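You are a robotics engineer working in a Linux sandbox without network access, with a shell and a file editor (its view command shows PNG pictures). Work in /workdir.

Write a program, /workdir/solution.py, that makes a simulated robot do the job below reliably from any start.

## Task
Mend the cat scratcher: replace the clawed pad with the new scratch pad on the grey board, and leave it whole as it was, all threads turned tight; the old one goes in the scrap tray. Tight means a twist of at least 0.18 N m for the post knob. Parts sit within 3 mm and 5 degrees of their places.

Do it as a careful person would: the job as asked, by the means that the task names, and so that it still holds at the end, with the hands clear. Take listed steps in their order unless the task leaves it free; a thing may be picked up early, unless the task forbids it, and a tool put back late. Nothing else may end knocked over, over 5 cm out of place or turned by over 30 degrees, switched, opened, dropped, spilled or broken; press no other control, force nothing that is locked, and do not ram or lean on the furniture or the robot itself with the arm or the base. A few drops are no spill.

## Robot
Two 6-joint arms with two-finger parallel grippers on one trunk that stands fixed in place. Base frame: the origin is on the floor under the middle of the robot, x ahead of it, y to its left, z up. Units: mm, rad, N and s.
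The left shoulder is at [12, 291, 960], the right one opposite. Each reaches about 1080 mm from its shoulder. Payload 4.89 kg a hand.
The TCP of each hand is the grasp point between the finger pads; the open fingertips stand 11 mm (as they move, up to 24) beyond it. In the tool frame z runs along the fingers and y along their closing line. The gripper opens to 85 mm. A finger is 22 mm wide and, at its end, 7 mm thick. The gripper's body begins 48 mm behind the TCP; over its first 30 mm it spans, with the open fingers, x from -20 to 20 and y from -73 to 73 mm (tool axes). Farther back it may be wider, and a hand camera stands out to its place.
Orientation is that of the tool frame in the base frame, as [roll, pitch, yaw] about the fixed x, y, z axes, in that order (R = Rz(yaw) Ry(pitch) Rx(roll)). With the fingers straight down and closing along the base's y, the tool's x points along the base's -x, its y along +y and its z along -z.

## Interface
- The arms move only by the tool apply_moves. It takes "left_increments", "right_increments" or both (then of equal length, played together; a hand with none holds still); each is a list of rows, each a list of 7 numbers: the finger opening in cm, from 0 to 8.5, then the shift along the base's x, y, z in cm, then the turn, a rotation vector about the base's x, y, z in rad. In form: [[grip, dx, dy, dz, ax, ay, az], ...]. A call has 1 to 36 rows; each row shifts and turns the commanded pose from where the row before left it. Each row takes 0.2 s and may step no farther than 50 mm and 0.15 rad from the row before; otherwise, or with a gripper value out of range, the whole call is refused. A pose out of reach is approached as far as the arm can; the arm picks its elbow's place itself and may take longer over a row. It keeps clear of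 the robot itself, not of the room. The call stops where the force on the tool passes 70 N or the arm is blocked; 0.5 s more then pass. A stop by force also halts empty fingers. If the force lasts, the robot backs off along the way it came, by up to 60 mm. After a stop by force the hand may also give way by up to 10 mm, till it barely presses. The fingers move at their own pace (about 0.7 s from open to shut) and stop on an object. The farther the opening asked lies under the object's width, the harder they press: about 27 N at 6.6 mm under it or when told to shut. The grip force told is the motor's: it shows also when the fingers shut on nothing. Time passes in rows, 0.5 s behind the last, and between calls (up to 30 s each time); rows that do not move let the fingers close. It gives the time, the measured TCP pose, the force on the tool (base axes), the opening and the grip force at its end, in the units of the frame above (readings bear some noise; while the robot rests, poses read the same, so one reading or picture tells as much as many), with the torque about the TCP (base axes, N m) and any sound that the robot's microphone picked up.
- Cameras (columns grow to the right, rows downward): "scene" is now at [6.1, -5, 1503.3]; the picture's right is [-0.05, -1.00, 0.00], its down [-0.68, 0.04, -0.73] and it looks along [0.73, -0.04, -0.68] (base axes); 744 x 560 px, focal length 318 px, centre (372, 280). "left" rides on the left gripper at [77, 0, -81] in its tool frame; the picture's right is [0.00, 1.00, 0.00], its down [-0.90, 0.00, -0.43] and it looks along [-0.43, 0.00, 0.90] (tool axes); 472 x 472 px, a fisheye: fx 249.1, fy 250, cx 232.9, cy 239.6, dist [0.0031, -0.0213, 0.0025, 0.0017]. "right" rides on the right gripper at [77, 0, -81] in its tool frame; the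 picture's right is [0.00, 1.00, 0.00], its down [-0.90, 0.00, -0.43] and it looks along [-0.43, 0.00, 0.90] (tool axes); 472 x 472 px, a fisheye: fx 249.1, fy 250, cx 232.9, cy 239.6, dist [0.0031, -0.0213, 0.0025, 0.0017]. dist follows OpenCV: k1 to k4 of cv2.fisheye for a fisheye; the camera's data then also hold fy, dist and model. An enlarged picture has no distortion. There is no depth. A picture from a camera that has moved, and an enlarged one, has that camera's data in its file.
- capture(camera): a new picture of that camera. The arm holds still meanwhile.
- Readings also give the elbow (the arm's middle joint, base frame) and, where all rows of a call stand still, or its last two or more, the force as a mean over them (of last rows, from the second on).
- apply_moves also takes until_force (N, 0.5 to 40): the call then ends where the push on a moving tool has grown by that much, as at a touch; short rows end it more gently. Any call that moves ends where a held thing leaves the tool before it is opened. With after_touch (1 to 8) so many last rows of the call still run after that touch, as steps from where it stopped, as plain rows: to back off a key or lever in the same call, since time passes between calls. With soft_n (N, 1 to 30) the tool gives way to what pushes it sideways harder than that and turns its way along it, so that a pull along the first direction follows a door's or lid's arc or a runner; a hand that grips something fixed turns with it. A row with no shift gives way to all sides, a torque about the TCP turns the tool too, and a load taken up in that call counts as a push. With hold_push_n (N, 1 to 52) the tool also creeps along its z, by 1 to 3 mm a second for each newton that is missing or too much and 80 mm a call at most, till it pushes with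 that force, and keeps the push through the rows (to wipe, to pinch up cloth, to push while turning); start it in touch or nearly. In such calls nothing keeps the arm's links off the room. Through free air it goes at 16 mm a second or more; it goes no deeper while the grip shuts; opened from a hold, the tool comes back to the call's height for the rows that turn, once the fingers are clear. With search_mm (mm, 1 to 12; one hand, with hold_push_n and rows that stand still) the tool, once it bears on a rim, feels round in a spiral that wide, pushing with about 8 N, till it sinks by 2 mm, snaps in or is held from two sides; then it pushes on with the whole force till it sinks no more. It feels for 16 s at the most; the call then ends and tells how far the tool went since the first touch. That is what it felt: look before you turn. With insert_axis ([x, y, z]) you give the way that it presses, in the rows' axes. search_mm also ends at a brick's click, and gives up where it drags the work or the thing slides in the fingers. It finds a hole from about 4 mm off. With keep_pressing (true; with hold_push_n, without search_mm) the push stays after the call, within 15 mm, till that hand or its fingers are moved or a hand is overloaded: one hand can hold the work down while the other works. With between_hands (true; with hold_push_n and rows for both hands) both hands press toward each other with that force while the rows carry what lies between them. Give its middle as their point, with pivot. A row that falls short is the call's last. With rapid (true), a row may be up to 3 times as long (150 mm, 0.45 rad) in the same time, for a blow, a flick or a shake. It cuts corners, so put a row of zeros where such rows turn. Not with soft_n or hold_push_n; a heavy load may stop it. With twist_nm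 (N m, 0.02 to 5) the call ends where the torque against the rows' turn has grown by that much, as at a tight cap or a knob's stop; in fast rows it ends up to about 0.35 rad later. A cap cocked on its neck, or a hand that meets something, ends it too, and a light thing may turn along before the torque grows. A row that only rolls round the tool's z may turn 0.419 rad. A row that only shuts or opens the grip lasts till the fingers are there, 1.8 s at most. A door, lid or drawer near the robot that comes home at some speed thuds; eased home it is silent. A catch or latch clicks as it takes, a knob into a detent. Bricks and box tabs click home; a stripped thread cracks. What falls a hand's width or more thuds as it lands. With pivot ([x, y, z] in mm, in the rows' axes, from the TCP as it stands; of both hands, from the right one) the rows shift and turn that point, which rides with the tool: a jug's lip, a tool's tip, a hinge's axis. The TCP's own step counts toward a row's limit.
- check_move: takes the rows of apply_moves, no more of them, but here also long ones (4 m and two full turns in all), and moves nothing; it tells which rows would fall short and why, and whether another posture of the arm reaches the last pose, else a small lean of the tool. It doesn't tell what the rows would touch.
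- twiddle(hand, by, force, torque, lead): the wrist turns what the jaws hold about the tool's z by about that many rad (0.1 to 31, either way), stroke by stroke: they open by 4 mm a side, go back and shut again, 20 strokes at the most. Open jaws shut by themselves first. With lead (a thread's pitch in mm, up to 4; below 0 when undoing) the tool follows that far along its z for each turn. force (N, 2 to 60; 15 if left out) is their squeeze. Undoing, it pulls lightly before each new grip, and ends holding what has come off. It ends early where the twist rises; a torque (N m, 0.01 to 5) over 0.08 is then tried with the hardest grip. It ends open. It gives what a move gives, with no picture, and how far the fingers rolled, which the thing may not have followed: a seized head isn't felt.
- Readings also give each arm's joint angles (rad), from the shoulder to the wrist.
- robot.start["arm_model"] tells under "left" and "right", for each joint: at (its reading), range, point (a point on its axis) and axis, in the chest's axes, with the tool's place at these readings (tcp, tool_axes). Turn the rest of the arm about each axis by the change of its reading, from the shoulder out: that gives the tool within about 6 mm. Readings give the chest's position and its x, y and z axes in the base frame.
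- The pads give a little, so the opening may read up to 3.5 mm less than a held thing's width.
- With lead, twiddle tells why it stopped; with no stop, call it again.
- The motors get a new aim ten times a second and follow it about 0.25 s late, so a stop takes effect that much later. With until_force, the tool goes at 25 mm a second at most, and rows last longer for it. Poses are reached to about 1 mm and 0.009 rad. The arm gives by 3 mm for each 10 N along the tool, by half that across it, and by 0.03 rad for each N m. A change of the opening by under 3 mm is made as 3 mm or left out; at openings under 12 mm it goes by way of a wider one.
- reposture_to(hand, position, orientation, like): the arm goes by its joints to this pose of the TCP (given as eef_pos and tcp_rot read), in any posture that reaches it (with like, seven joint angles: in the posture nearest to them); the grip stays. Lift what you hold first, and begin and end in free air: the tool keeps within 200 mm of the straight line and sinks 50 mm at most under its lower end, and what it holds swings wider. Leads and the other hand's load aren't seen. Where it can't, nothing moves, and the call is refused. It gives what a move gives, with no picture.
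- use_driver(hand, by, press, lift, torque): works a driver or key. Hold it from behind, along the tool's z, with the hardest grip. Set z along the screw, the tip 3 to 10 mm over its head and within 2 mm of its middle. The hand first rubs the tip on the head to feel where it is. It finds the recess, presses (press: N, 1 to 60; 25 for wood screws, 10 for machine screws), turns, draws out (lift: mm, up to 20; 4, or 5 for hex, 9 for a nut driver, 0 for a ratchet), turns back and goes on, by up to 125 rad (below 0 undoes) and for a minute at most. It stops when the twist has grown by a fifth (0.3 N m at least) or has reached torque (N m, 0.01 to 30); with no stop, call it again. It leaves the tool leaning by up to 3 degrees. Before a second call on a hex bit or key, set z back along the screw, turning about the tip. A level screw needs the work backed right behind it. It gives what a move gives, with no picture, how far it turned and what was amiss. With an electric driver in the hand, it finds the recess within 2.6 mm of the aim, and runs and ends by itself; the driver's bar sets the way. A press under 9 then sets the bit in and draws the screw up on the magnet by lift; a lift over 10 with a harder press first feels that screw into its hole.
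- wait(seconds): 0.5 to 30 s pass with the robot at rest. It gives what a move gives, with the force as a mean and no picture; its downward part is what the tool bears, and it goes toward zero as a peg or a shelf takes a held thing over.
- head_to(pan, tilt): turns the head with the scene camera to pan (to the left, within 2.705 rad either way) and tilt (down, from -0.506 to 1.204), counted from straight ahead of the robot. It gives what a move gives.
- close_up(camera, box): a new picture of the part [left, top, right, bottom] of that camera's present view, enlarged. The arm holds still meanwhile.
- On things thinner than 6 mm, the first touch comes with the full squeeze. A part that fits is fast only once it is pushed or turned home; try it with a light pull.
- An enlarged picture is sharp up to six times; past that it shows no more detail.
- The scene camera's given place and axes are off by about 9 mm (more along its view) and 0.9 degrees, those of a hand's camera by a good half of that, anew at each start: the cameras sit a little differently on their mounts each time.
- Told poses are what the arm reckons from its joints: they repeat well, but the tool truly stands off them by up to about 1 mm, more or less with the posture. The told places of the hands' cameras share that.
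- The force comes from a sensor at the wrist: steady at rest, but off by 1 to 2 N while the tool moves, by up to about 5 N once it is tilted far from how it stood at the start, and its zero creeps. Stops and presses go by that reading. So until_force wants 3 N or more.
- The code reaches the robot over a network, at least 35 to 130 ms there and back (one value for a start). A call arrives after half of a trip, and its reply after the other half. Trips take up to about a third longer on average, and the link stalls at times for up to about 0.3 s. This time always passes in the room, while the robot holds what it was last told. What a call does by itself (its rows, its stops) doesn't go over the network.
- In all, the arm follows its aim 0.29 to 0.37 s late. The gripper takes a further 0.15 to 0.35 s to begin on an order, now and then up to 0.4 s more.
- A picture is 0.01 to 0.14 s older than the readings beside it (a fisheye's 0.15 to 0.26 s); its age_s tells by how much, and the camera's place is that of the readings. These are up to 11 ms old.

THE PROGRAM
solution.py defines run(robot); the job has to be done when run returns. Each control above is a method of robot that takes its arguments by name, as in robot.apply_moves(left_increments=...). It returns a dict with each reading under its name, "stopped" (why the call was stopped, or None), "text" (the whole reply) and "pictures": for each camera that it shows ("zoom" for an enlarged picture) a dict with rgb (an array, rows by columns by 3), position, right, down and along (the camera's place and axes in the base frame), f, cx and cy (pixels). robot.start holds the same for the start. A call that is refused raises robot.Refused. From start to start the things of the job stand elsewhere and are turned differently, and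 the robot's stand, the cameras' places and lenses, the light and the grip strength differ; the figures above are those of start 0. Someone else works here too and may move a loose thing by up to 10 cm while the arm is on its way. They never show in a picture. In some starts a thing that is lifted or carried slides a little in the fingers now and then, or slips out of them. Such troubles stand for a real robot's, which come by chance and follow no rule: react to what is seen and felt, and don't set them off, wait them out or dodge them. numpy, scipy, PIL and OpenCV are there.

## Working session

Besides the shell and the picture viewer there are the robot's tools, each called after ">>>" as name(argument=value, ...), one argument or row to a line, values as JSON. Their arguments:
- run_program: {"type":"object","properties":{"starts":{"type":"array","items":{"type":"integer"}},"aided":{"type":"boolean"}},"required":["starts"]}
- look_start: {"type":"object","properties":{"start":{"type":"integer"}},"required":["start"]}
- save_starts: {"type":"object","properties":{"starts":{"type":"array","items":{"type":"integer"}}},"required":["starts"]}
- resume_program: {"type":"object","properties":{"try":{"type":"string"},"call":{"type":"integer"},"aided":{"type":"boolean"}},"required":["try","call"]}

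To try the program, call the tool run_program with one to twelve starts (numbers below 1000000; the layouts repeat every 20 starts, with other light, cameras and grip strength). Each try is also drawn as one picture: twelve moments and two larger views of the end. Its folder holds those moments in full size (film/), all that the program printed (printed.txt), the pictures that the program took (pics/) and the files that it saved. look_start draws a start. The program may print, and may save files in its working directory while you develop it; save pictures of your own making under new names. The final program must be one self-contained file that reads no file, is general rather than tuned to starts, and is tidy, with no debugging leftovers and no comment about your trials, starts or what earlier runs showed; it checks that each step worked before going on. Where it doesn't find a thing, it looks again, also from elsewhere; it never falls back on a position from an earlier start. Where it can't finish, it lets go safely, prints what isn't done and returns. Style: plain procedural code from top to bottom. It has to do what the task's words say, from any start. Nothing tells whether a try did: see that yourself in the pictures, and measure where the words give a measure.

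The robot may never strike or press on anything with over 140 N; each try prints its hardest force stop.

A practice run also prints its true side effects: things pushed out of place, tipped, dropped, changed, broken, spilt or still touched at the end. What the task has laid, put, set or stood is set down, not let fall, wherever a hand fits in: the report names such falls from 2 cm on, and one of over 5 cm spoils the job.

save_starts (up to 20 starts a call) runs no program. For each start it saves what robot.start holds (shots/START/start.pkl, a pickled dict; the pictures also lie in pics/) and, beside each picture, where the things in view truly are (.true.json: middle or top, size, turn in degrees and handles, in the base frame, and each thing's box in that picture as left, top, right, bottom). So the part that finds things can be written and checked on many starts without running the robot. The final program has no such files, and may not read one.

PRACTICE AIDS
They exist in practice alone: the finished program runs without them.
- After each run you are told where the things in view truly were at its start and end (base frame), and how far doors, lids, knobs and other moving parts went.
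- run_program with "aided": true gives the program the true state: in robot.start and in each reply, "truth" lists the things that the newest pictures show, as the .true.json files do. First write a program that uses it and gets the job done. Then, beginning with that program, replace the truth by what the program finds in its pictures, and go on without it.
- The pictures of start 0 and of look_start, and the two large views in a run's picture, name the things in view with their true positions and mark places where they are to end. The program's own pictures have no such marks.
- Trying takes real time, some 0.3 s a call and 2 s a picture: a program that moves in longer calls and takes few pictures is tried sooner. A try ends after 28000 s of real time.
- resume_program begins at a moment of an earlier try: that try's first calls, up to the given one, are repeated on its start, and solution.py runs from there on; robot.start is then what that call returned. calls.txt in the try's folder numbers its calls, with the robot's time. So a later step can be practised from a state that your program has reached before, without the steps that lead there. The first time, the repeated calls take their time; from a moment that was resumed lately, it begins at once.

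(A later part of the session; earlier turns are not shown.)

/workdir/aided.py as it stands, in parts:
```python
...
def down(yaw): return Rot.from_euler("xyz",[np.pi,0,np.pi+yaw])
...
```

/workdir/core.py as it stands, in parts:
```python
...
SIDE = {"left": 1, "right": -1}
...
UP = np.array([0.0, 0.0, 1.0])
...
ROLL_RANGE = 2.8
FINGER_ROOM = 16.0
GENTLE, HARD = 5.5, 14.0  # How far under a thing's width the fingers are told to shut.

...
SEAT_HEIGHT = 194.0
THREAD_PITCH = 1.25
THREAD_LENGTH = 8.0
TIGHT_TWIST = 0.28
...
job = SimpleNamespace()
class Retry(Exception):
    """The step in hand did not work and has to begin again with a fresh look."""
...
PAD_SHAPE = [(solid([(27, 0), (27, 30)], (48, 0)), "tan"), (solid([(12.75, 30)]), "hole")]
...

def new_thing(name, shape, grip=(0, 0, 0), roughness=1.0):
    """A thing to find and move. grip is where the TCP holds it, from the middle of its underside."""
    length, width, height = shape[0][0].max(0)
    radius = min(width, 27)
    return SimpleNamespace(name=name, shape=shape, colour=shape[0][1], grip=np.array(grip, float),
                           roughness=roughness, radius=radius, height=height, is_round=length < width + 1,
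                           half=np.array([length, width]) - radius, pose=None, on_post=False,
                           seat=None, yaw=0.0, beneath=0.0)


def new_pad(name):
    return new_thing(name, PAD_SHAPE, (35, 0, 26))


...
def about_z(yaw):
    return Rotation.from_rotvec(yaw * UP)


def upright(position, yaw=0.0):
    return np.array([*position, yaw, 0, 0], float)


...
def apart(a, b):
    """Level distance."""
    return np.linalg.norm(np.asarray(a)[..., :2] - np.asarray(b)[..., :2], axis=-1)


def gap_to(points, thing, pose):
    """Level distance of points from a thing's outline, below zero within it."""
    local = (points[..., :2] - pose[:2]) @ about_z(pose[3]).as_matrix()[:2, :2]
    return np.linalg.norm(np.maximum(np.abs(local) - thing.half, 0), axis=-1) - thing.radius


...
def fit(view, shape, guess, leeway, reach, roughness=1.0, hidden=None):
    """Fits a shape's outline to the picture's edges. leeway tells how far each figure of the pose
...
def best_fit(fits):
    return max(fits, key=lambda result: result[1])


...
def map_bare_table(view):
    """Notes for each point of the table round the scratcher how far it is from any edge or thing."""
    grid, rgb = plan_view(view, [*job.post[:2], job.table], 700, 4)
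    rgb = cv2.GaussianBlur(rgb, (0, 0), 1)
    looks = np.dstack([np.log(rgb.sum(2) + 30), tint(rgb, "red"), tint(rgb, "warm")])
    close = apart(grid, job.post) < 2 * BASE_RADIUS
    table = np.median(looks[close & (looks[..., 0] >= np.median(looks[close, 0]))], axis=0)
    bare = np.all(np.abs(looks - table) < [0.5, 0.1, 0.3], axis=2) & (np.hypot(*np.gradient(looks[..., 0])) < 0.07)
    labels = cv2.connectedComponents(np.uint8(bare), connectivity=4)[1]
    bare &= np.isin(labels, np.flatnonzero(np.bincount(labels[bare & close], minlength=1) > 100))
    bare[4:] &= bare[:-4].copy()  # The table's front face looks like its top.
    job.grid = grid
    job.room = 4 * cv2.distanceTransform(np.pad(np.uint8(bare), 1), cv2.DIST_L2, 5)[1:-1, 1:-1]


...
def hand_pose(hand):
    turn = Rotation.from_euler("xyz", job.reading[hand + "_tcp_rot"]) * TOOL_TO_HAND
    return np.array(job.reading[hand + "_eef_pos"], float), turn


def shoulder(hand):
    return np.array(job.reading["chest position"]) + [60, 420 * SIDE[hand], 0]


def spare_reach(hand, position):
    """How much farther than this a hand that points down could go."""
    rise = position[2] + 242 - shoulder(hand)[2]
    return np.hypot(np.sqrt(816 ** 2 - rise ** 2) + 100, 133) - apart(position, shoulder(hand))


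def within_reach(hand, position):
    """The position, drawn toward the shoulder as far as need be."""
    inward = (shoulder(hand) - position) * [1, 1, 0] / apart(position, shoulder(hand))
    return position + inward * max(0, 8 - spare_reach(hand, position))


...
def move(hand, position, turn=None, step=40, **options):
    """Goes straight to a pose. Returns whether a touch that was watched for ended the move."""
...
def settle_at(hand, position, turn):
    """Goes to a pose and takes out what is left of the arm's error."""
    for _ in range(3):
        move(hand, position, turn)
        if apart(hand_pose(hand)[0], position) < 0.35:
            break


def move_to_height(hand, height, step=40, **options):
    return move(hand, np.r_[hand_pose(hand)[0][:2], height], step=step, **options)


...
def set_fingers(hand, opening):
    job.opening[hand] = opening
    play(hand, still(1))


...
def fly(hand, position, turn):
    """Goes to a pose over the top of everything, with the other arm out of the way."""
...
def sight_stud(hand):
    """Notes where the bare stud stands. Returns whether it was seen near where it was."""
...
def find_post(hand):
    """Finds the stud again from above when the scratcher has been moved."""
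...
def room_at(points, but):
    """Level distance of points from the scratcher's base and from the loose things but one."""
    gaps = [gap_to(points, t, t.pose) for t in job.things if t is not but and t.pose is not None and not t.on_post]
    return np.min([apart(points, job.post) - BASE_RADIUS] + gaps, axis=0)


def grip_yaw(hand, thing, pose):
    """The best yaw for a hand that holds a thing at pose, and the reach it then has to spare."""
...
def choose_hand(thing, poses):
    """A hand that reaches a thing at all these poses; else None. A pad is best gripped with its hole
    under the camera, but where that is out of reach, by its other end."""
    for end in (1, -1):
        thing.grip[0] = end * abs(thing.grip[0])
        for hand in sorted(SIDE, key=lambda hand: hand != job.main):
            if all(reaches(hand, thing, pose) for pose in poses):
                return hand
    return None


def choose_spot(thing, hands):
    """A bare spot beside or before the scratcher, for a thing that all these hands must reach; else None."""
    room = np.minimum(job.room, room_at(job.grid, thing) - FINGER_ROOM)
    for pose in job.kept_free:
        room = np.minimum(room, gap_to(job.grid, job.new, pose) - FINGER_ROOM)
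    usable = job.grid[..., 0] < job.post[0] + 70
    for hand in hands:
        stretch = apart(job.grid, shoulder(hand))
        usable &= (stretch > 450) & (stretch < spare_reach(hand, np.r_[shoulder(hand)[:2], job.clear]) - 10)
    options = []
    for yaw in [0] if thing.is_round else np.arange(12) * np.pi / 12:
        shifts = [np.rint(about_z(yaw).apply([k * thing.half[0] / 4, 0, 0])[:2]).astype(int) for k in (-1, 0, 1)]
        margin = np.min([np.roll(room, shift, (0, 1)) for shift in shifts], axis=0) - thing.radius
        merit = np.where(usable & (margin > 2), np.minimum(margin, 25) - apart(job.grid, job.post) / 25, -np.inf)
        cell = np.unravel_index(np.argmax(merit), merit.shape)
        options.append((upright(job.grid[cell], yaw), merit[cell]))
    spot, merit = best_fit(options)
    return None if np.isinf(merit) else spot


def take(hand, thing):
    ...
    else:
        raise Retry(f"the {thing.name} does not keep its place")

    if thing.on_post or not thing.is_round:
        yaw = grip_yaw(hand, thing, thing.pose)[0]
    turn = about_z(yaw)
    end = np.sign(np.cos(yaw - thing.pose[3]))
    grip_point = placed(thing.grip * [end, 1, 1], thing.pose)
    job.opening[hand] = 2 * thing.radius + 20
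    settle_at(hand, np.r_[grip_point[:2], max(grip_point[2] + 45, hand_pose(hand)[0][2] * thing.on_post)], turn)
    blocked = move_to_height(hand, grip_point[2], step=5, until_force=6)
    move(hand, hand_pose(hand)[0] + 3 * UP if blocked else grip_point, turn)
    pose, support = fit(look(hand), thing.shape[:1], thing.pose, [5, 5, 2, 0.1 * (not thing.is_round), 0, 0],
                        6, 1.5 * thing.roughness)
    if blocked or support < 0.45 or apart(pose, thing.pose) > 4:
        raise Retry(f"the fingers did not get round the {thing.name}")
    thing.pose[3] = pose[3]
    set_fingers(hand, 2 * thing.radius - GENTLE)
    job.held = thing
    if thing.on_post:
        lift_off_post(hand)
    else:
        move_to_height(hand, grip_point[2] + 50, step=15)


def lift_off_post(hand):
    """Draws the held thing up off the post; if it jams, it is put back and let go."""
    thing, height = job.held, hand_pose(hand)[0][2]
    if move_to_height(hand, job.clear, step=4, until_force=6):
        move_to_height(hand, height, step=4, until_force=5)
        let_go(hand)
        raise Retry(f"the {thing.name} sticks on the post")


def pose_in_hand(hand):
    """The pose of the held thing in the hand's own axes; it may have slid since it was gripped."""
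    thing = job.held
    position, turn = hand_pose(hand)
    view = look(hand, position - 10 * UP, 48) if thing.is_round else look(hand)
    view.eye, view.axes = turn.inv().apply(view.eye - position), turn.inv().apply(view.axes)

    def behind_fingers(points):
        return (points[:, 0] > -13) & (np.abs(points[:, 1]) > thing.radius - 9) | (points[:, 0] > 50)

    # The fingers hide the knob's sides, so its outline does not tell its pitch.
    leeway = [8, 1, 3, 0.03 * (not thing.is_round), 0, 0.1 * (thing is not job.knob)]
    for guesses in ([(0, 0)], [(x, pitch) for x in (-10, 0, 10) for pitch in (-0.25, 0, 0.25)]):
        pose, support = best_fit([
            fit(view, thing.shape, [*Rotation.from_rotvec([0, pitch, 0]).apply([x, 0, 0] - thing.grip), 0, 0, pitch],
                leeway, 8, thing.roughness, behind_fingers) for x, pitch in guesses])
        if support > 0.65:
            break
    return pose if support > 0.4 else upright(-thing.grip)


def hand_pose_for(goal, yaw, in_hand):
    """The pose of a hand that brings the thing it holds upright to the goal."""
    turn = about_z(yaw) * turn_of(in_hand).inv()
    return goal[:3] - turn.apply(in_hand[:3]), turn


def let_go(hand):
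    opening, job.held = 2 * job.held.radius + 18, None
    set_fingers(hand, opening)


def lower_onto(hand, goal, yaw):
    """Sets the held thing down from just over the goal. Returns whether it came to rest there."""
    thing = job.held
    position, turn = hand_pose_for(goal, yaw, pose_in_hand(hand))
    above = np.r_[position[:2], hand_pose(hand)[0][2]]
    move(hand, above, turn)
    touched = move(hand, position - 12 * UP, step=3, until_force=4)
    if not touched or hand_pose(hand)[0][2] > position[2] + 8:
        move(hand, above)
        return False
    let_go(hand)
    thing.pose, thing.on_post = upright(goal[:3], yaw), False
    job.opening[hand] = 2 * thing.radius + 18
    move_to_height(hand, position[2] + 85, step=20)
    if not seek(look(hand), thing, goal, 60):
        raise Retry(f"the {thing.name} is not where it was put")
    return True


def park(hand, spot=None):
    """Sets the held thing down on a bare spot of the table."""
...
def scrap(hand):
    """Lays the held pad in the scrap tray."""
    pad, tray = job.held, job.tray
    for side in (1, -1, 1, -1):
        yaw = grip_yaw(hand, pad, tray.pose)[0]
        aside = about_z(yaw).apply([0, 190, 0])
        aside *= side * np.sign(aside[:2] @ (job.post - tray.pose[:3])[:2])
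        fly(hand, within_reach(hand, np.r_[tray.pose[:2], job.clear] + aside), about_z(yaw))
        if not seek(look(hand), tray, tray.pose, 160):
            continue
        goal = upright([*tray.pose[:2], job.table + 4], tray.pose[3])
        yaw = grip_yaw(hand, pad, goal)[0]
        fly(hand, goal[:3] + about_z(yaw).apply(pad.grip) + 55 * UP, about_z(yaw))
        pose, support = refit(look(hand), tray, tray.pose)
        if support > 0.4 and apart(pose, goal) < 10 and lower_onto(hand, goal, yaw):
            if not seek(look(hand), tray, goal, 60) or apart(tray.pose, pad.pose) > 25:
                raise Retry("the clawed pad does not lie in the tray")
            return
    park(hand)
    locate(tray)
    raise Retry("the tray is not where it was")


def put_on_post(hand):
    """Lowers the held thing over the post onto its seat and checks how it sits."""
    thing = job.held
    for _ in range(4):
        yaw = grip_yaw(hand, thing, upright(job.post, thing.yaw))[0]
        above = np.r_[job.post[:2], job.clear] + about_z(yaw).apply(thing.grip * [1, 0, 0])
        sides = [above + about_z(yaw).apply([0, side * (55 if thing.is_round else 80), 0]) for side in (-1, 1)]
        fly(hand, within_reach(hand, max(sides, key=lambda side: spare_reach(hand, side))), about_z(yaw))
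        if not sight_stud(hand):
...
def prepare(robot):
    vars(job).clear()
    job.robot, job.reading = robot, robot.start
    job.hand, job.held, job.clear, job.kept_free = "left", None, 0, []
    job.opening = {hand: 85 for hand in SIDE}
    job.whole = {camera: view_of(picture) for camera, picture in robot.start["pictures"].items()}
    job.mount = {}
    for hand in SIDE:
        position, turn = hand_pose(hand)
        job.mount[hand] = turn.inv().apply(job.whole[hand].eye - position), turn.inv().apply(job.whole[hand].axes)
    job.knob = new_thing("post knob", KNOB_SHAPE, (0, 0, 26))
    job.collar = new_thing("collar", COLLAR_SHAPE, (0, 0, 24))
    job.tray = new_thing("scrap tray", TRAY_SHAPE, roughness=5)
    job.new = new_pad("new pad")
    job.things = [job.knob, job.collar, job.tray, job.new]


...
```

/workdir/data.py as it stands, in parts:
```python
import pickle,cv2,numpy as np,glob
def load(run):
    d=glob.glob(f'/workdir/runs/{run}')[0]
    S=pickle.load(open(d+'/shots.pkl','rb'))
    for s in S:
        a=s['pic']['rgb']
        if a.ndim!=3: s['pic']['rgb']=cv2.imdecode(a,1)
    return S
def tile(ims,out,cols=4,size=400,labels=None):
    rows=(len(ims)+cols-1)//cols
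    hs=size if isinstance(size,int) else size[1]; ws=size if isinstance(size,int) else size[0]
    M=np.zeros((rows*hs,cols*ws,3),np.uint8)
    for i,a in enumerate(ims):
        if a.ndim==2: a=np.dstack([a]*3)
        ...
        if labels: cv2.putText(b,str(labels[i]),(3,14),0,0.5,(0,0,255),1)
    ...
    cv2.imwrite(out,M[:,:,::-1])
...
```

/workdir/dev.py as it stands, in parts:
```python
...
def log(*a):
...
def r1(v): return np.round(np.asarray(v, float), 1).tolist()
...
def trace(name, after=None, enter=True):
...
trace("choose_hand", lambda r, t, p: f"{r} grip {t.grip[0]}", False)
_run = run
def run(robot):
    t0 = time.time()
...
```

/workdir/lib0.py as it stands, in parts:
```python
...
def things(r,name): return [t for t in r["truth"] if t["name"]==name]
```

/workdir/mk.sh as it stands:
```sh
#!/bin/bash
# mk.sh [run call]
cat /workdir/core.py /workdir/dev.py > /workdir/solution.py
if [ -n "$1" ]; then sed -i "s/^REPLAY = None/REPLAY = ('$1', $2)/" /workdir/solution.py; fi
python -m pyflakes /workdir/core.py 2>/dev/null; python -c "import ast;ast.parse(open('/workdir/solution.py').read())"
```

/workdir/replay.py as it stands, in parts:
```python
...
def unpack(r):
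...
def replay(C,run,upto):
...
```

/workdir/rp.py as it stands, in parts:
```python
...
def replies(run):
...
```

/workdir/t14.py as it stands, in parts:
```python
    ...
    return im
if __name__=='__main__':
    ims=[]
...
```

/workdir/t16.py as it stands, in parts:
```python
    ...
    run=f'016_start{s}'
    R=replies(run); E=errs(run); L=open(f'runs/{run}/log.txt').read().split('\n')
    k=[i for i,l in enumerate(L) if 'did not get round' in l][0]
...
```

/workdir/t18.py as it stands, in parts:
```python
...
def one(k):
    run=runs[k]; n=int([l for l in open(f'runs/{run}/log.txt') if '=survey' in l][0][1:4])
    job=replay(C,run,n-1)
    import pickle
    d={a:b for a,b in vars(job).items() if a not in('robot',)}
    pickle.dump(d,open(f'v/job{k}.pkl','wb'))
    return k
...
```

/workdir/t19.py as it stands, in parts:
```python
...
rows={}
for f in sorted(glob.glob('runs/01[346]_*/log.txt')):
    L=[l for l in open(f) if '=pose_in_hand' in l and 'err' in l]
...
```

```bash
cd /workdir; python - <<'E'
s=open('core.py').read()
def rep(a,b,n=1):
    global s
    assert s.count(a)==n,(s.count(a),a)
    s=s.replace(a,b)
rep("FINGER_ROOM = 16.0\n","FINGER_ROOM = 20.0\n")
rep('''def new_thing(name, shape, grip=(0, 0, 0), roughness=1.0):
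    """A thing to find and move. grip is where the TCP holds it, from the middle of its underside."""
    length, width, height = shape[0][0].max(0)
    radius = min(width, 27)
    return SimpleNamespace(name=name, shape=shape, colour=shape[0][1], grip=np.array(grip, float),
                           roughness=roughness, radius=radius, height=height, is_round=length < width + 1,
                           half=np.array([length, width]) - radius, pose=None, on_post=False,
                           seat=None, yaw=0.0, beneath=0.0)


def new_pad(name):
    return new_thing(name, PAD_SHAPE, (35, 0, 26))
''','''def new_thing(name, shape, grip_height=0.0, offsets=(0.0,), roughness=1.0):
    """A thing to find and move. grip is where the TCP holds it, from the middle of its underside,
    and offsets are the places along it where it can be held, the best first."""
    length, width, height = shape[0][0].max(0)
    radius = min(width, 27) if width < 30 else 10
    return SimpleNamespace(name=name, shape=shape, colour=shape[0][1], roughness=roughness,
                           grip=np.array([offsets[0], 0, grip_height]), offsets=list(offsets),
                           radius=radius, height=height, is_round=length < width + 1,
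                           half=np.array([length, width]) - radius, pose=None, on_post=False,
                           seat=None, yaw=0.0, beneath=0.0)


def new_pad(name):
    return new_thing(name, PAD_SHAPE, 26, (35.0, 0.0, -35.0))
'''.replace("min(width, 27) if width < 30 else 10","width if width < 30 else 10"))
rep('KNOB_SHAPE, (0, 0, 26))','KNOB_SHAPE, 26)')
rep('COLLAR_SHAPE, (0, 0, 24))','COLLAR_SHAPE, 24)')
rep('''    """A hand that reaches a thing at all these poses; else None. A pad is best gripped with its hole
    under the camera, but where that is out of reach, by its other end."""
    for end in (1, -1):
        thing.grip[0] = end * abs(thing.grip[0])
        for hand in sorted(SIDE, key=lambda hand: hand != job.main):
''','''    """Sets where a thing is to be held, and returns a hand that then reaches it at all these poses."""
    deep = any(apart(pose, job.post) < 15 for pose in poses) and job.post[2] - thing.seat > 55
    for thing.grip[0] in thing.offsets:
        if deep and thing.grip[0] == 0:
            continue  # The stud would meet the gripper's body.
        for hand in sorted(SIDE, key=lambda hand: hand != job.main):
''')
rep('''    room = np.minimum(job.room, room_at(job.grid, thing) - FINGER_ROOM)
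    for pose''','''    def least_along(room, reach):
        shifts = [np.rint(about_z(yaw).apply([k * reach / 4, 0, 0])[:2]).astype(int) for k in (-1, 0, 1)]
        return np.min([np.roll(room, shift, (0, 1)) for shift in shifts], axis=0)

    room = room_at(job.grid, thing) - FINGER_ROOM
    for pose''')
rep('''        shifts = [np.rint(about_z(yaw).apply([k * thing.half[0] / 4, 0, 0])[:2]).astype(int) for k in (-1, 0, 1)]
        margin = np.min([np.roll(room, shift, (0, 1)) for shift in shifts], axis=0) - thing.radius
''','''        margin = np.minimum(least_along(room, thing.half[0]), least_along(job.room, thing.half[0] / 2)) - thing.radius
''')
rep('''    if blocked or support < 0.45 or apart(pose, thing.pose) > 4:
        raise Retry(f"the fingers did not get round the {thing.name}")
    thing.pose[3] = pose[3]
    set_fingers(hand, 2 * thing.radius - GENTLE)
''','''    if blocked or support < 0.45 or apart(pose, thing.pose) > 3 + 2 * thing.roughness:
        if blocked:
            thing.offsets.append(thing.offsets.pop(0))
        raise Retry(f"the fingers did not get round the {thing.name}")
    set_fingers(hand, 2 * thing.radius - GENTLE)
    if job.reading[hand + "_gripper_force"] < 15.5:
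        set_fingers(hand, job.opening[hand] - 3)
''')
rep('''    job.opening[hand] = 2 * thing.radius + 20
    settle_at(hand, np.r_[grip_point''','''    job.opening[hand] = 2 * thing.radius + 18
    settle_at(hand, np.r_[grip_point''')
rep('''    for guesses in ([(0, 0)], [(x, pitch) for x in (-10, 0, 10) for pitch in (-0.25, 0, 0.25)]):
        pose, support = best_fit([
            fit(view, thing.shape, [*Rotation.from_rotvec([0, pitch, 0]).apply([x, 0, 0] - thing.grip), 0, 0, pitch],
                leeway, 8, thing.roughness, behind_fingers) for x, pitch in guesses])
        if support > 0.65:
            break
    return pose if support > 0.4 else upright(-thing.grip)
''','''    pose, support = fit(view, thing.shape, upright(-thing.grip), leeway, 8, thing.roughness, behind_fingers)
    if support < 0.7:
        pitches = (0,) if thing is job.knob else (0, -0.25, 0.25, -0.55, 0.55)
        guesses = [[*Rotation.from_rotvec([0, pitch, 0]).apply(slide - thing.grip), 0, 0, pitch]
                   for pitch in pitches for slide in ([0, 0, 0], [-10, 0, 0], [10, 0, 0], [0, 0, -10])]
        other, more = best_fit([fit(view, thing.shape, guess, leeway, 8, thing.roughness, behind_fingers)
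                                for guess in guesses])
        if more > support + 0.05:
            pose, support = other, more
    return pose if support > 0.4 else upright(-thing.grip)
''')
rep("touched = move(hand, position - 12 * UP, step=3, until_force=4)","touched = move(hand, position - 12 * UP, step=3, until_force=7)")
a=s.index("def put_on_post(hand):"); b=s.index("    let_go(hand)\n    thing.pose, thing.on_post = upright([*job.post[:2], thing.seat], yaw), True")
s=s[:a]+'''def feel_onto_post(hand, seated, turn):
    """Lowers the held thing over the post till the hand is at seated, trying round about wherever
    it meets the post's end. Returns whether it went down."""
    thing = job.held
    is_knob = thing is job.knob
    travel = job.post[2] + STUD_LENGTH * is_knob - thing.seat
    rim, spacing = seated[2] + travel, 1.5 if is_knob else 2.3
    ring = [about_z(k * np.pi / 3).apply([spacing, 0, 0]) for k in (0, 3, 1, 4, 2, 5)]
    settle_at(hand, np.r_[seated[:2], rim + 8 + STUD_LENGTH * (not is_knob)], turn)
    if apart(hand_pose(hand)[0], seated) > 1.5:
        return False
    move_to_height(hand, rim + 5, step=3, until_force=3.5)
    if hand_pose(hand)[0][2] > rim + 8:
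        return False
    for shift in [0 * UP] + ring:
        move(hand, np.r_[(seated + shift)[:2], rim + 5], turn)
        move_to_height(hand, rim - 10, step=1, until_force=3.5)
        if hand_pose(hand)[0][2] < rim - min(7, travel - 3.5):
            break
        move_to_height(hand, rim + 5)
    else:
        return False
    for _ in range(2):
        if hand_pose(hand)[0][2] > seated[2] + 3.5:
            move_to_height(hand, seated[2] - 6, step=3, until_force=6)
    return hand_pose(hand)[0][2] < seated[2] + 12


def put_on_post(hand):
    """Lowers the held thing over the post onto its seat and checks how it sits."""
    thing = job.held
    for _ in range(3):
        yaw = grip_yaw(hand, thing, upright(job.post, thing.yaw))[0]
        above = np.r_[job.post[:2], job.clear] + about_z(yaw).apply([0 if thing.is_round else 35, 0, 0])
        sides = [above + about_z(yaw).apply([0, side * (55 if thing.is_round else 80), 0]) for side in (-1, 1)]
        fly(hand, within_reach(hand, max(sides, key=lambda side: spare_reach(hand, side))), about_z(yaw))
        if not sight_stud(hand):
            find_post(hand)
            continue
        seat = np.r_[job.post[:2], thing.seat]
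        position, turn = hand_pose_for(seat, yaw, pose_in_hand(hand))
        move(hand, np.r_[position[:2], max(job.clear, position[2] + job.post[2] + 30 - thing.seat)], turn)
        if feel_onto_post(hand, *hand_pose_for(seat, yaw, pose_in_hand(hand))):
            break
        lift_off_post(hand)
    else:
        park(hand)
        raise Retry(f"the {thing.name} does not go onto the post")
'''+s[b:]
rep("THREAD_PITCH = 1.25\n","STUD_LENGTH = 14.0\nTHREAD_PITCH = 1.25\n")
open('core.py','w').write(s)
E
cat > t20.py <<'E'
import core as C, numpy as np, cv2, pickle
from data import tile
ims=[]
for k in range(20):
    vars(C.job).clear(); vars(C.job).update(pickle.load(open(f'v/job{k}.pkl','rb'))); job=C.job
    tr=C.new_thing("scrap tray", C.TRAY_SHAPE, roughness=5); tr.pose=job.tray.pose; job.tray=tr; job.things[2]=tr
    th=C.new_pad('pad')
    im=np.dstack([np.clip(job.room*5+60*(job.room>0),0,200)]*2+[0*job.room]).astype(np.uint8)
    both=np.all([C.apart(job.grid,C.shoulder(h))<866 for h in C.SIDE],axis=0); im[both,2]=120
    sp=C.choose_spot(th,C.SIDE); print(k,None if sp is None else (np.round(sp[:2]).tolist(),round(np.degrees(sp[3]))),end='; ')
    if sp is not None: im[np.abs(C.gap_to(job.grid,th,sp))<2.5]=(255,0,0)
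    for t in (job.tray,job.new):
        if t.pose is not None: im[np.abs(C.gap_to(job.grid,t,t.pose))<2.5]=255
    im[np.abs(C.apart(job.grid,job.post)-105)<2.5]=255
    im=im[::-1,::-1][125:285,5:345]; im=im.copy(); cv2.putText(im,str(k),(3,15),0,.5,(255,255,255)); ims.append(im)
cv2.imwrite('v/a.png',np.vstack([np.hstack(ims[i:i+4]) for i in range(0,20,4)])[...,::-1])
E
python t20.py
```

```text
0 ([673.0, 100.0], 0); 1 ([674.0, -32.0], 120); 2 ([718.0, -108.0], 0); 3 None; 4 ([709.0, -127.0], 165); 5 ([671.0, -192.0], 105); 6 ([674.0, -186.0], 135); 7 None; 8 ([690.0, 158.0], 15); 9 ([672.0, -191.0], 135); 10 ([676.0, 117.0], 0); 11 ([686.0, -51.0], 120); 12 ([686.0, 172.0], 15); 13 None; 14 ([676.0, -116.0], 120); 15 ([697.0, -161.0], 0); 16 ([681.0, 173.0], 30); 17 ([681.0, 148.0], 30); 18 ([666.0, 199.0], 30); 19 ([682.0, 137.0], 30); 
```

View /workdir/v/a.png

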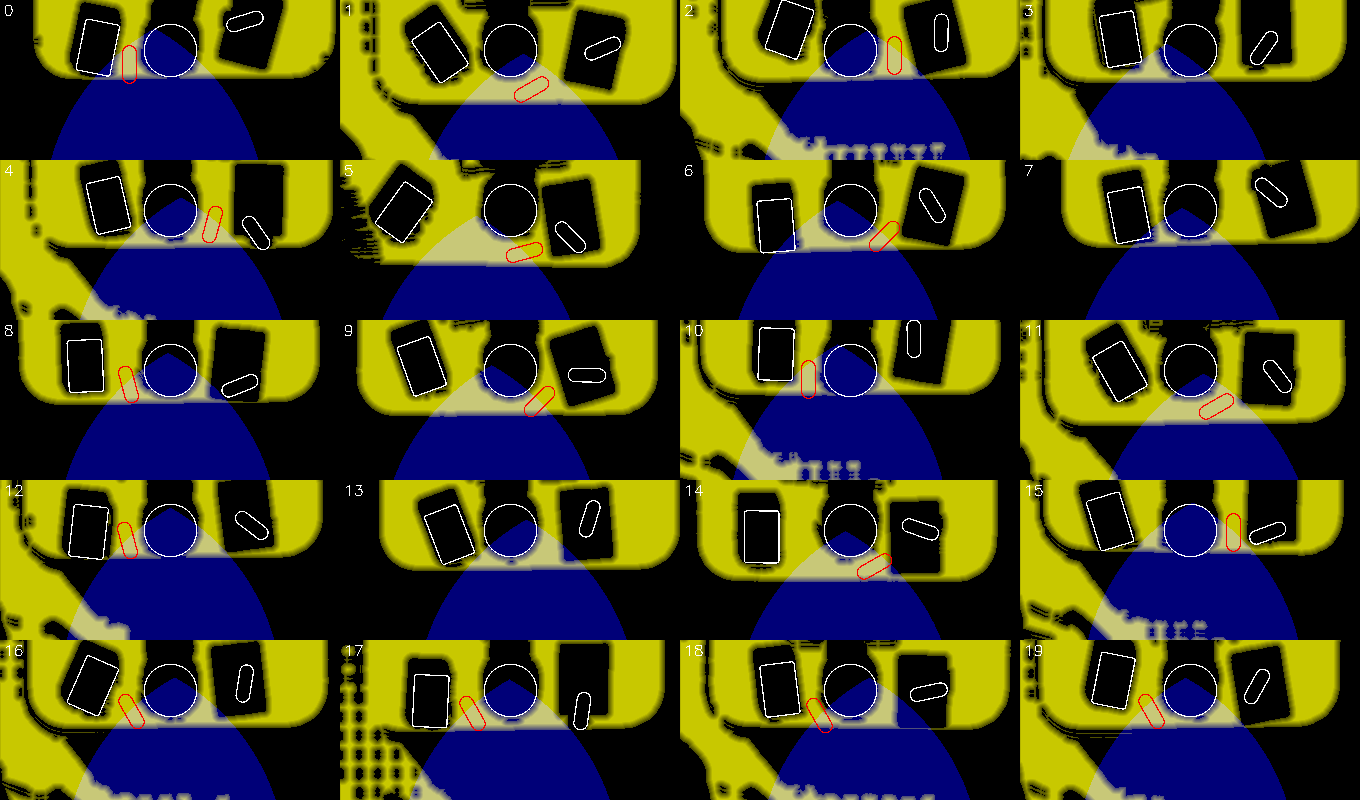

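```bash
cd /workdir; python - <<'E'
s=open('core.py').read()
def rep(a,b,n=1):
    global s
    assert s.count(a)==n,(s.count(a),a)
    s=s.replace(a,b)
rep('''    labels = cv2.connectedComponents(np.uint8(bare), connectivity=4)[1]
''','''    bare &= np.abs(grid[..., 1] - job.post[1]) < 510
    labels = cv2.connectedComponents(np.uint8(bare), connectivity=4)[1]
''')
rep('''    room = room_at(job.grid, thing) - FINGER_ROOM
    for pose in job.kept_free:
        room = np.minimum(room, gap_to(job.grid, job.new, pose) - FINGER_ROOM)
''','''    room = np.min([room_at(job.grid, thing)] + [gap_to(job.grid, job.new, pose) for pose in job.kept_free], axis=0)
''')
rep('''        margin = np.minimum(least_along(room, thing.half[0]), least_along(job.room, thing.half[0] / 2)) - thing.radius
        merit = np.where(usable & (margin > 2), np.minimum(margin, 25) - apart(job.grid, job.post) / 25, -np.inf)
''','''        for_fingers = least_along(room, thing.half[0]) - thing.radius - FINGER_ROOM
        on_table = least_along(job.room, thing.half[0] / 2) - thing.radius
        merit = np.minimum(np.minimum(for_fingers, on_table), 25) - apart(job.grid, job.post) / 25
        merit[~usable | (for_fingers < -10) | (on_table < 2)] = -np.inf
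''')
open('core.py','w').write(s)
t=open('t20.py').read()
t=t.replace("    im[np.abs(C.apart(job.grid,job.post)-105)","""    job.kept_free=[sp] if sp is not None and min(C.spare_reach(h,np.r_[job.post[:2],job.clear]) for h in C.SIDE)<30 else []
    for t in (job.knob,job.collar,th):
        t.pose=C.choose_spot(t,[job.main]); job.things.append(t)
        if t.pose is None: print('NOSPOT',t.name)
        else: im[np.abs(C.gap_to(job.grid,t,t.pose))<2.5]=(255,0,255)
    im[np.abs(C.apart(job.grid,job.post)-105)""")
open('t20.py','w').write(t)
E
cp core.py core_new.py; cp core_v14.py /tmp/old.py; cat > t18.py <<'E'
import core as C, numpy as np, cv2, glob, re
from replay import *
from multiprocessing import Pool
runs={int(r.split('start')[1])%20:r.split('/')[1] for r in sorted(glob.glob('runs/01[346]_*')) if '=survey' in open(r+'/log.txt').read()}
def one(k):
    run=runs[k]; n=int([l for l in open(f'runs/{run}/log.txt') if '=survey' in l][0][1:4])
    job=replay(C,run,n-1)
    import pickle
    pickle.dump({a:b for a,b in vars(job).items() if a not in('robot',)},open(f'v/job{k}.pkl','wb'))
if __name__=='__main__': Pool(2).map(one,sorted(runs))
E
python t18.py; python t20.py
```

```text
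0 ([673.0, 100.0], 0); 1 ([746.0, -104.0], 150); 2 ([718.0, -108.0], 0); 3 None; 4 ([709.0, -127.0], 165); 5 ([671.0, -192.0], 105); 6 ([674.0, -186.0], 135); 7 None; 8 ([690.0, 158.0], 15); 9 ([672.0, -191.0], 135); 10 ([676.0, 117.0], 0); 11 ([686.0, -51.0], 120); 12 ([686.0, 172.0], 15); 13 ([642.0, 168.0], 90); 14 ([676.0, -116.0], 120); 15 ([697.0, -161.0], 0); 16 ([681.0, 173.0], 30); 17 ([681.0, 148.0], 30); 18 ([666.0, 199.0], 30); 19 ([682.0, 137.0], 30); 
```

View /workdir/v/a.png

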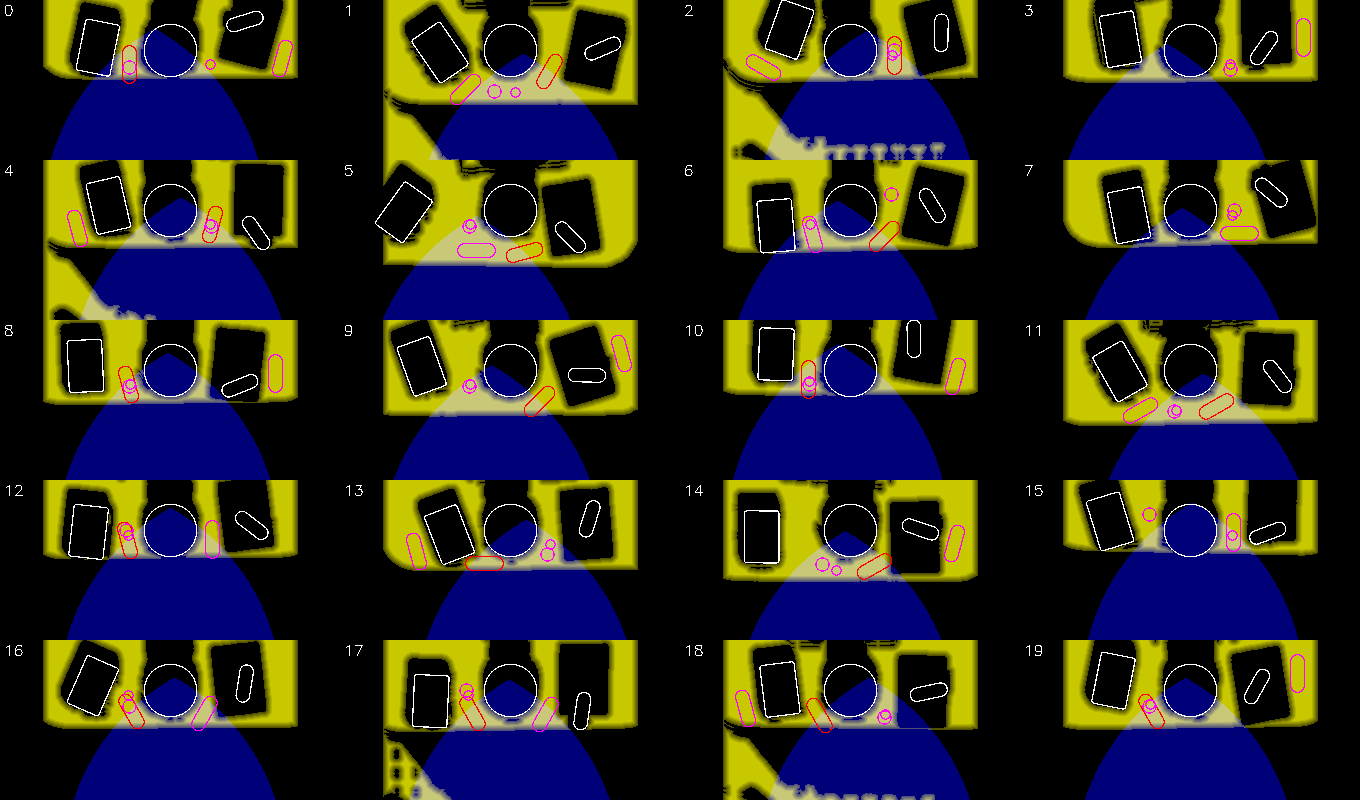

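```bash
cd /workdir; python - <<'E'
s=open('core.py').read()
def rep(a,b,n=1):
    global s
    assert s.count(a)==n,(s.count(a),a)
    s=s.replace(a,b)
rep('''    bare &= np.abs(grid[..., 1] - job.post[1]) < 510
    labels = cv2.connectedComponents(np.uint8(bare), connectivity=4)[1]
    bare &= np.isin(labels, np.flatnonzero(np.bincount(labels[bare & close], minlength=1) > 100))
    bare[4:] &= bare[:-4].copy()  # The table's front face looks like its top.
''','''
    def joined_to_scratcher(width):
        band = bare & (np.abs(grid[..., 1] - job.post[1]) < width)
        labels = cv2.connectedComponents(np.uint8(band), connectivity=4)[1]
        return np.isin(labels, np.flatnonzero(np.bincount(labels[band & close], minlength=1) > 100))

    # The floor can look like the table, and so does the table's front face.
    bare = joined_to_scratcher(520) & (grid[..., 0] > grid[joined_to_scratcher(300), 0].min(initial=job.post[0]) - 10)
    bare[4:] &= bare[:-4].copy()
''')
open('core.py','w').write(s)
E
python t18.py; sed -i 's/t.pose=C.choose_spot(t,\[job.main\]);/t.on_post=False; t.pose=C.choose_spot(t,[job.main]);/' t20.py; python t20.py; cat > t21.py <<'E'
import core as C, numpy as np, cv2, pickle
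ims=[]
for k in (3,7):
    vars(C.job).clear(); vars(C.job).update(pickle.load(open(f'v/job{k}.pkl','rb'))); job=C.job
    th=C.new_pad('pad'); room=C.room_at(job.grid,th)
    both=np.all([C.apart(job.grid,C.shoulder(h))<866 for h in C.SIDE],axis=0)
    im=np.dstack([120*(job.room>0)+135*(job.room>29),120*(room>0)+135*(room>37),120*both]).astype(np.uint8)
    im=im[::-1,::-1][140:225,95:255]; ims.append(cv2.resize(im,None,fx=4,fy=4,interpolation=0))
a=cv2.imread('v/a.png'); b=np.hstack(ims)[...,::-1]; b=np.pad(b,((0,0),(0,a.shape[1]-b.shape[1]),(0,0)))
cv2.imwrite('v/a.png',np.vstack([a,b]))
E
python t21.py
```

```text
0 ([673.0, 100.0], 0); 1 ([746.0, -104.0], 150); 2 ([718.0, -108.0], 0); 3 None; 4 ([709.0, -127.0], 165); 5 ([671.0, -192.0], 105); 6 ([674.0, -186.0], 135); 7 None; 8 ([690.0, 158.0], 15); 9 ([672.0, -191.0], 135); 10 ([676.0, 117.0], 0); 11 ([686.0, -51.0], 120); 12 ([686.0, 172.0], 15); 13 ([642.0, 168.0], 90); 14 ([676.0, -116.0], 120); 15 ([697.0, -161.0], 0); 16 ([681.0, 173.0], 30); 17 ([681.0, 148.0], 30); 18 ([666.0, 199.0], 30); 19 ([682.0, 137.0], 30); 
```

View /workdir/v/a.png

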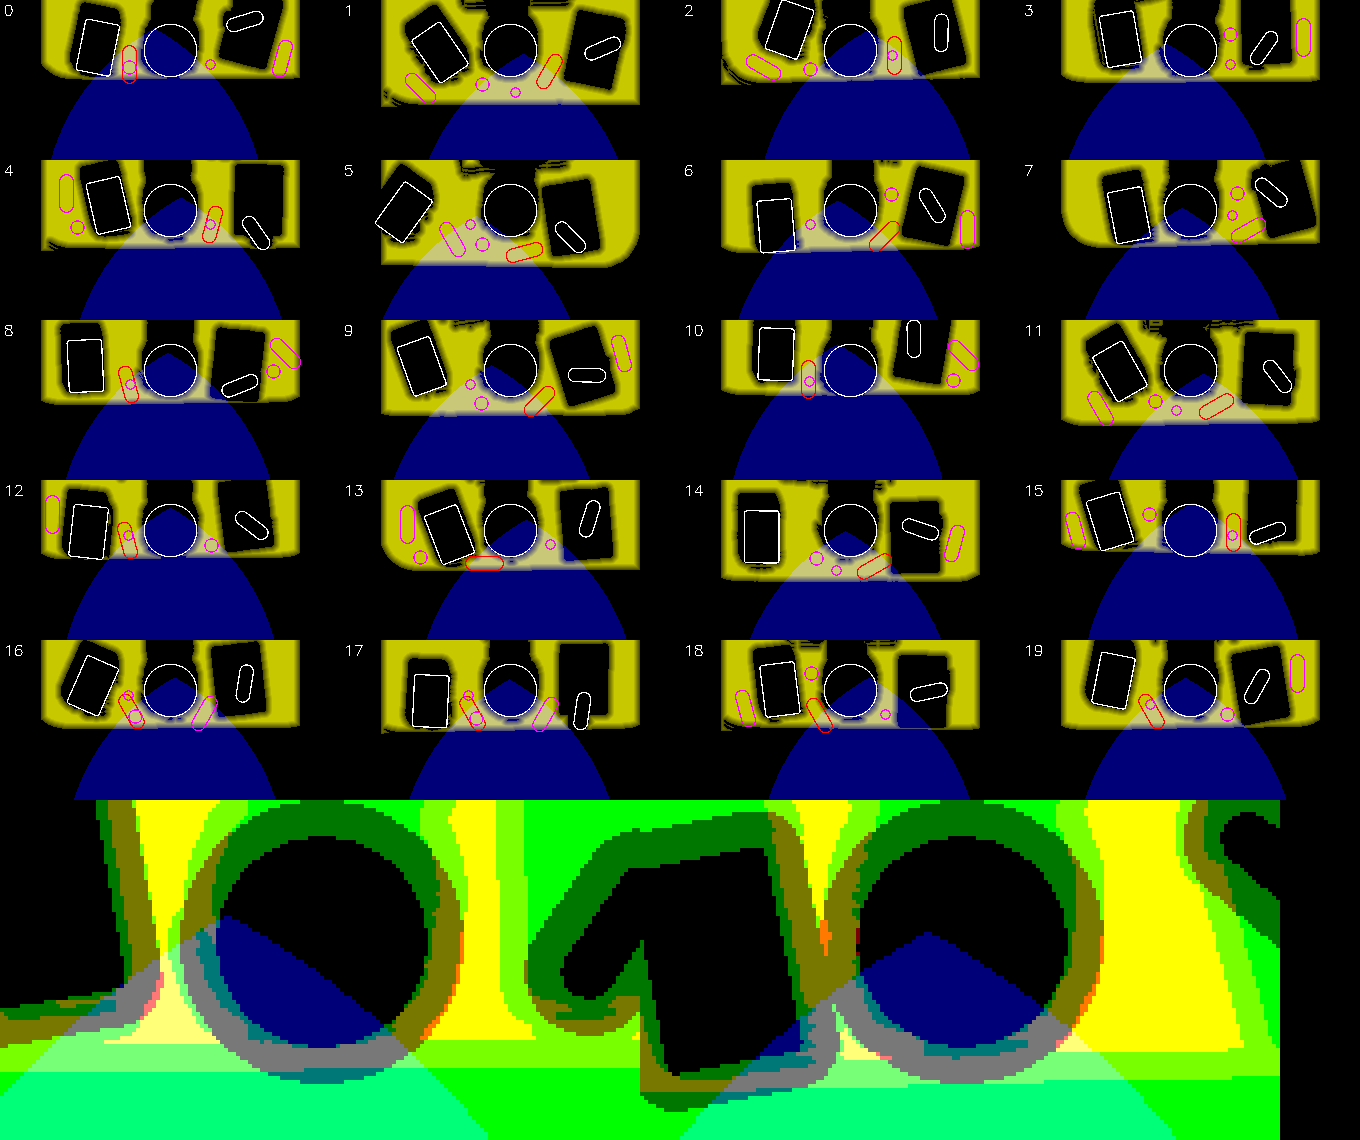

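```bash
cd /workdir; sed -i "s/    th=C.new_pad('pad')$/    th=C.new_pad('pad'); job.kept_free=[]/" t20.py; python t20.py; cat > variant.py <<'E'
import sys,glob,pickle
V={}
for a in sys.argv[1:]:
    s,v=a.split('=')
    R=pickle.load(open(sorted(glob.glob(f'runs/*_start{s}/replies.pkl'))[-1],'rb'))
    V[round(R[0][2]['left_eef_pos'][0]*10)]=v
assert len(V)==len(sys.argv)-1
open('solution.py','a').write(f'''
VARIANTS={V}
def variant(): return VARIANTS.get(round(job.robot.start["left_eef_pos"][0]*10),"")
_new_pad=new_pad
def new_pad(name):
    p=_new_pad(name)
    if "c" in variant(): p.offsets=[0.0,35.0,-35.0]
    if "r" in variant(): p.offsets=[-35.0,35.0,0.0]
    return p
_feel=feel_onto_post
RNG=np.random.default_rng(1)
def feel_onto_post(hand,seated,turn):
    if "i" in variant():
        e=about_z(RNG.uniform(0,6.3)).apply([2.7 if job.held is not job.knob else 2.0,0,0]); log("inject",r1(e)); seated=seated+e
    return _feel(hand,seated,turn)
''')
E
python - <<'E'
d=open('dev.py').read()
d=d.replace("_run = run\n","""trace("feel_onto_post", lambda r, h, s, t: f"{r} INSERT seated {r1(s)} at {r1(hand_pose(h)[0])}")
_run = run
""")
open('dev.py','w').write(d)
E
./mk.sh; python variant.py 106=i 113=i 116=c 117=r 118=ir 109=ic
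```

```text
0 ([673.0, 100.0], 0); 1 ([674.0, 136.0], 60); 2 ([718.0, -108.0], 0); 3 ([691.0, 74.0], 90); 4 ([709.0, -127.0], 165); 5 ([783.0, 32.0], 15); 6 ([682.0, 102.0], 15); 7 ([715.0, -145.0], 135); 8 ([690.0, 158.0], 15); 9 ([740.0, 93.0], 15); 10 ([676.0, 117.0], 0); 11 ([674.0, 137.0], 60); 12 ([686.0, 172.0], 15); 13 ([690.0, -88.0], 150); 14 ([716.0, 124.0], 30); 15 ([697.0, -161.0], 0); 16 ([681.0, 173.0], 30); 17 ([681.0, 148.0], 30); 18 ([678.0, -65.0], 150); 19 ([682.0, 137.0], 30); 
```

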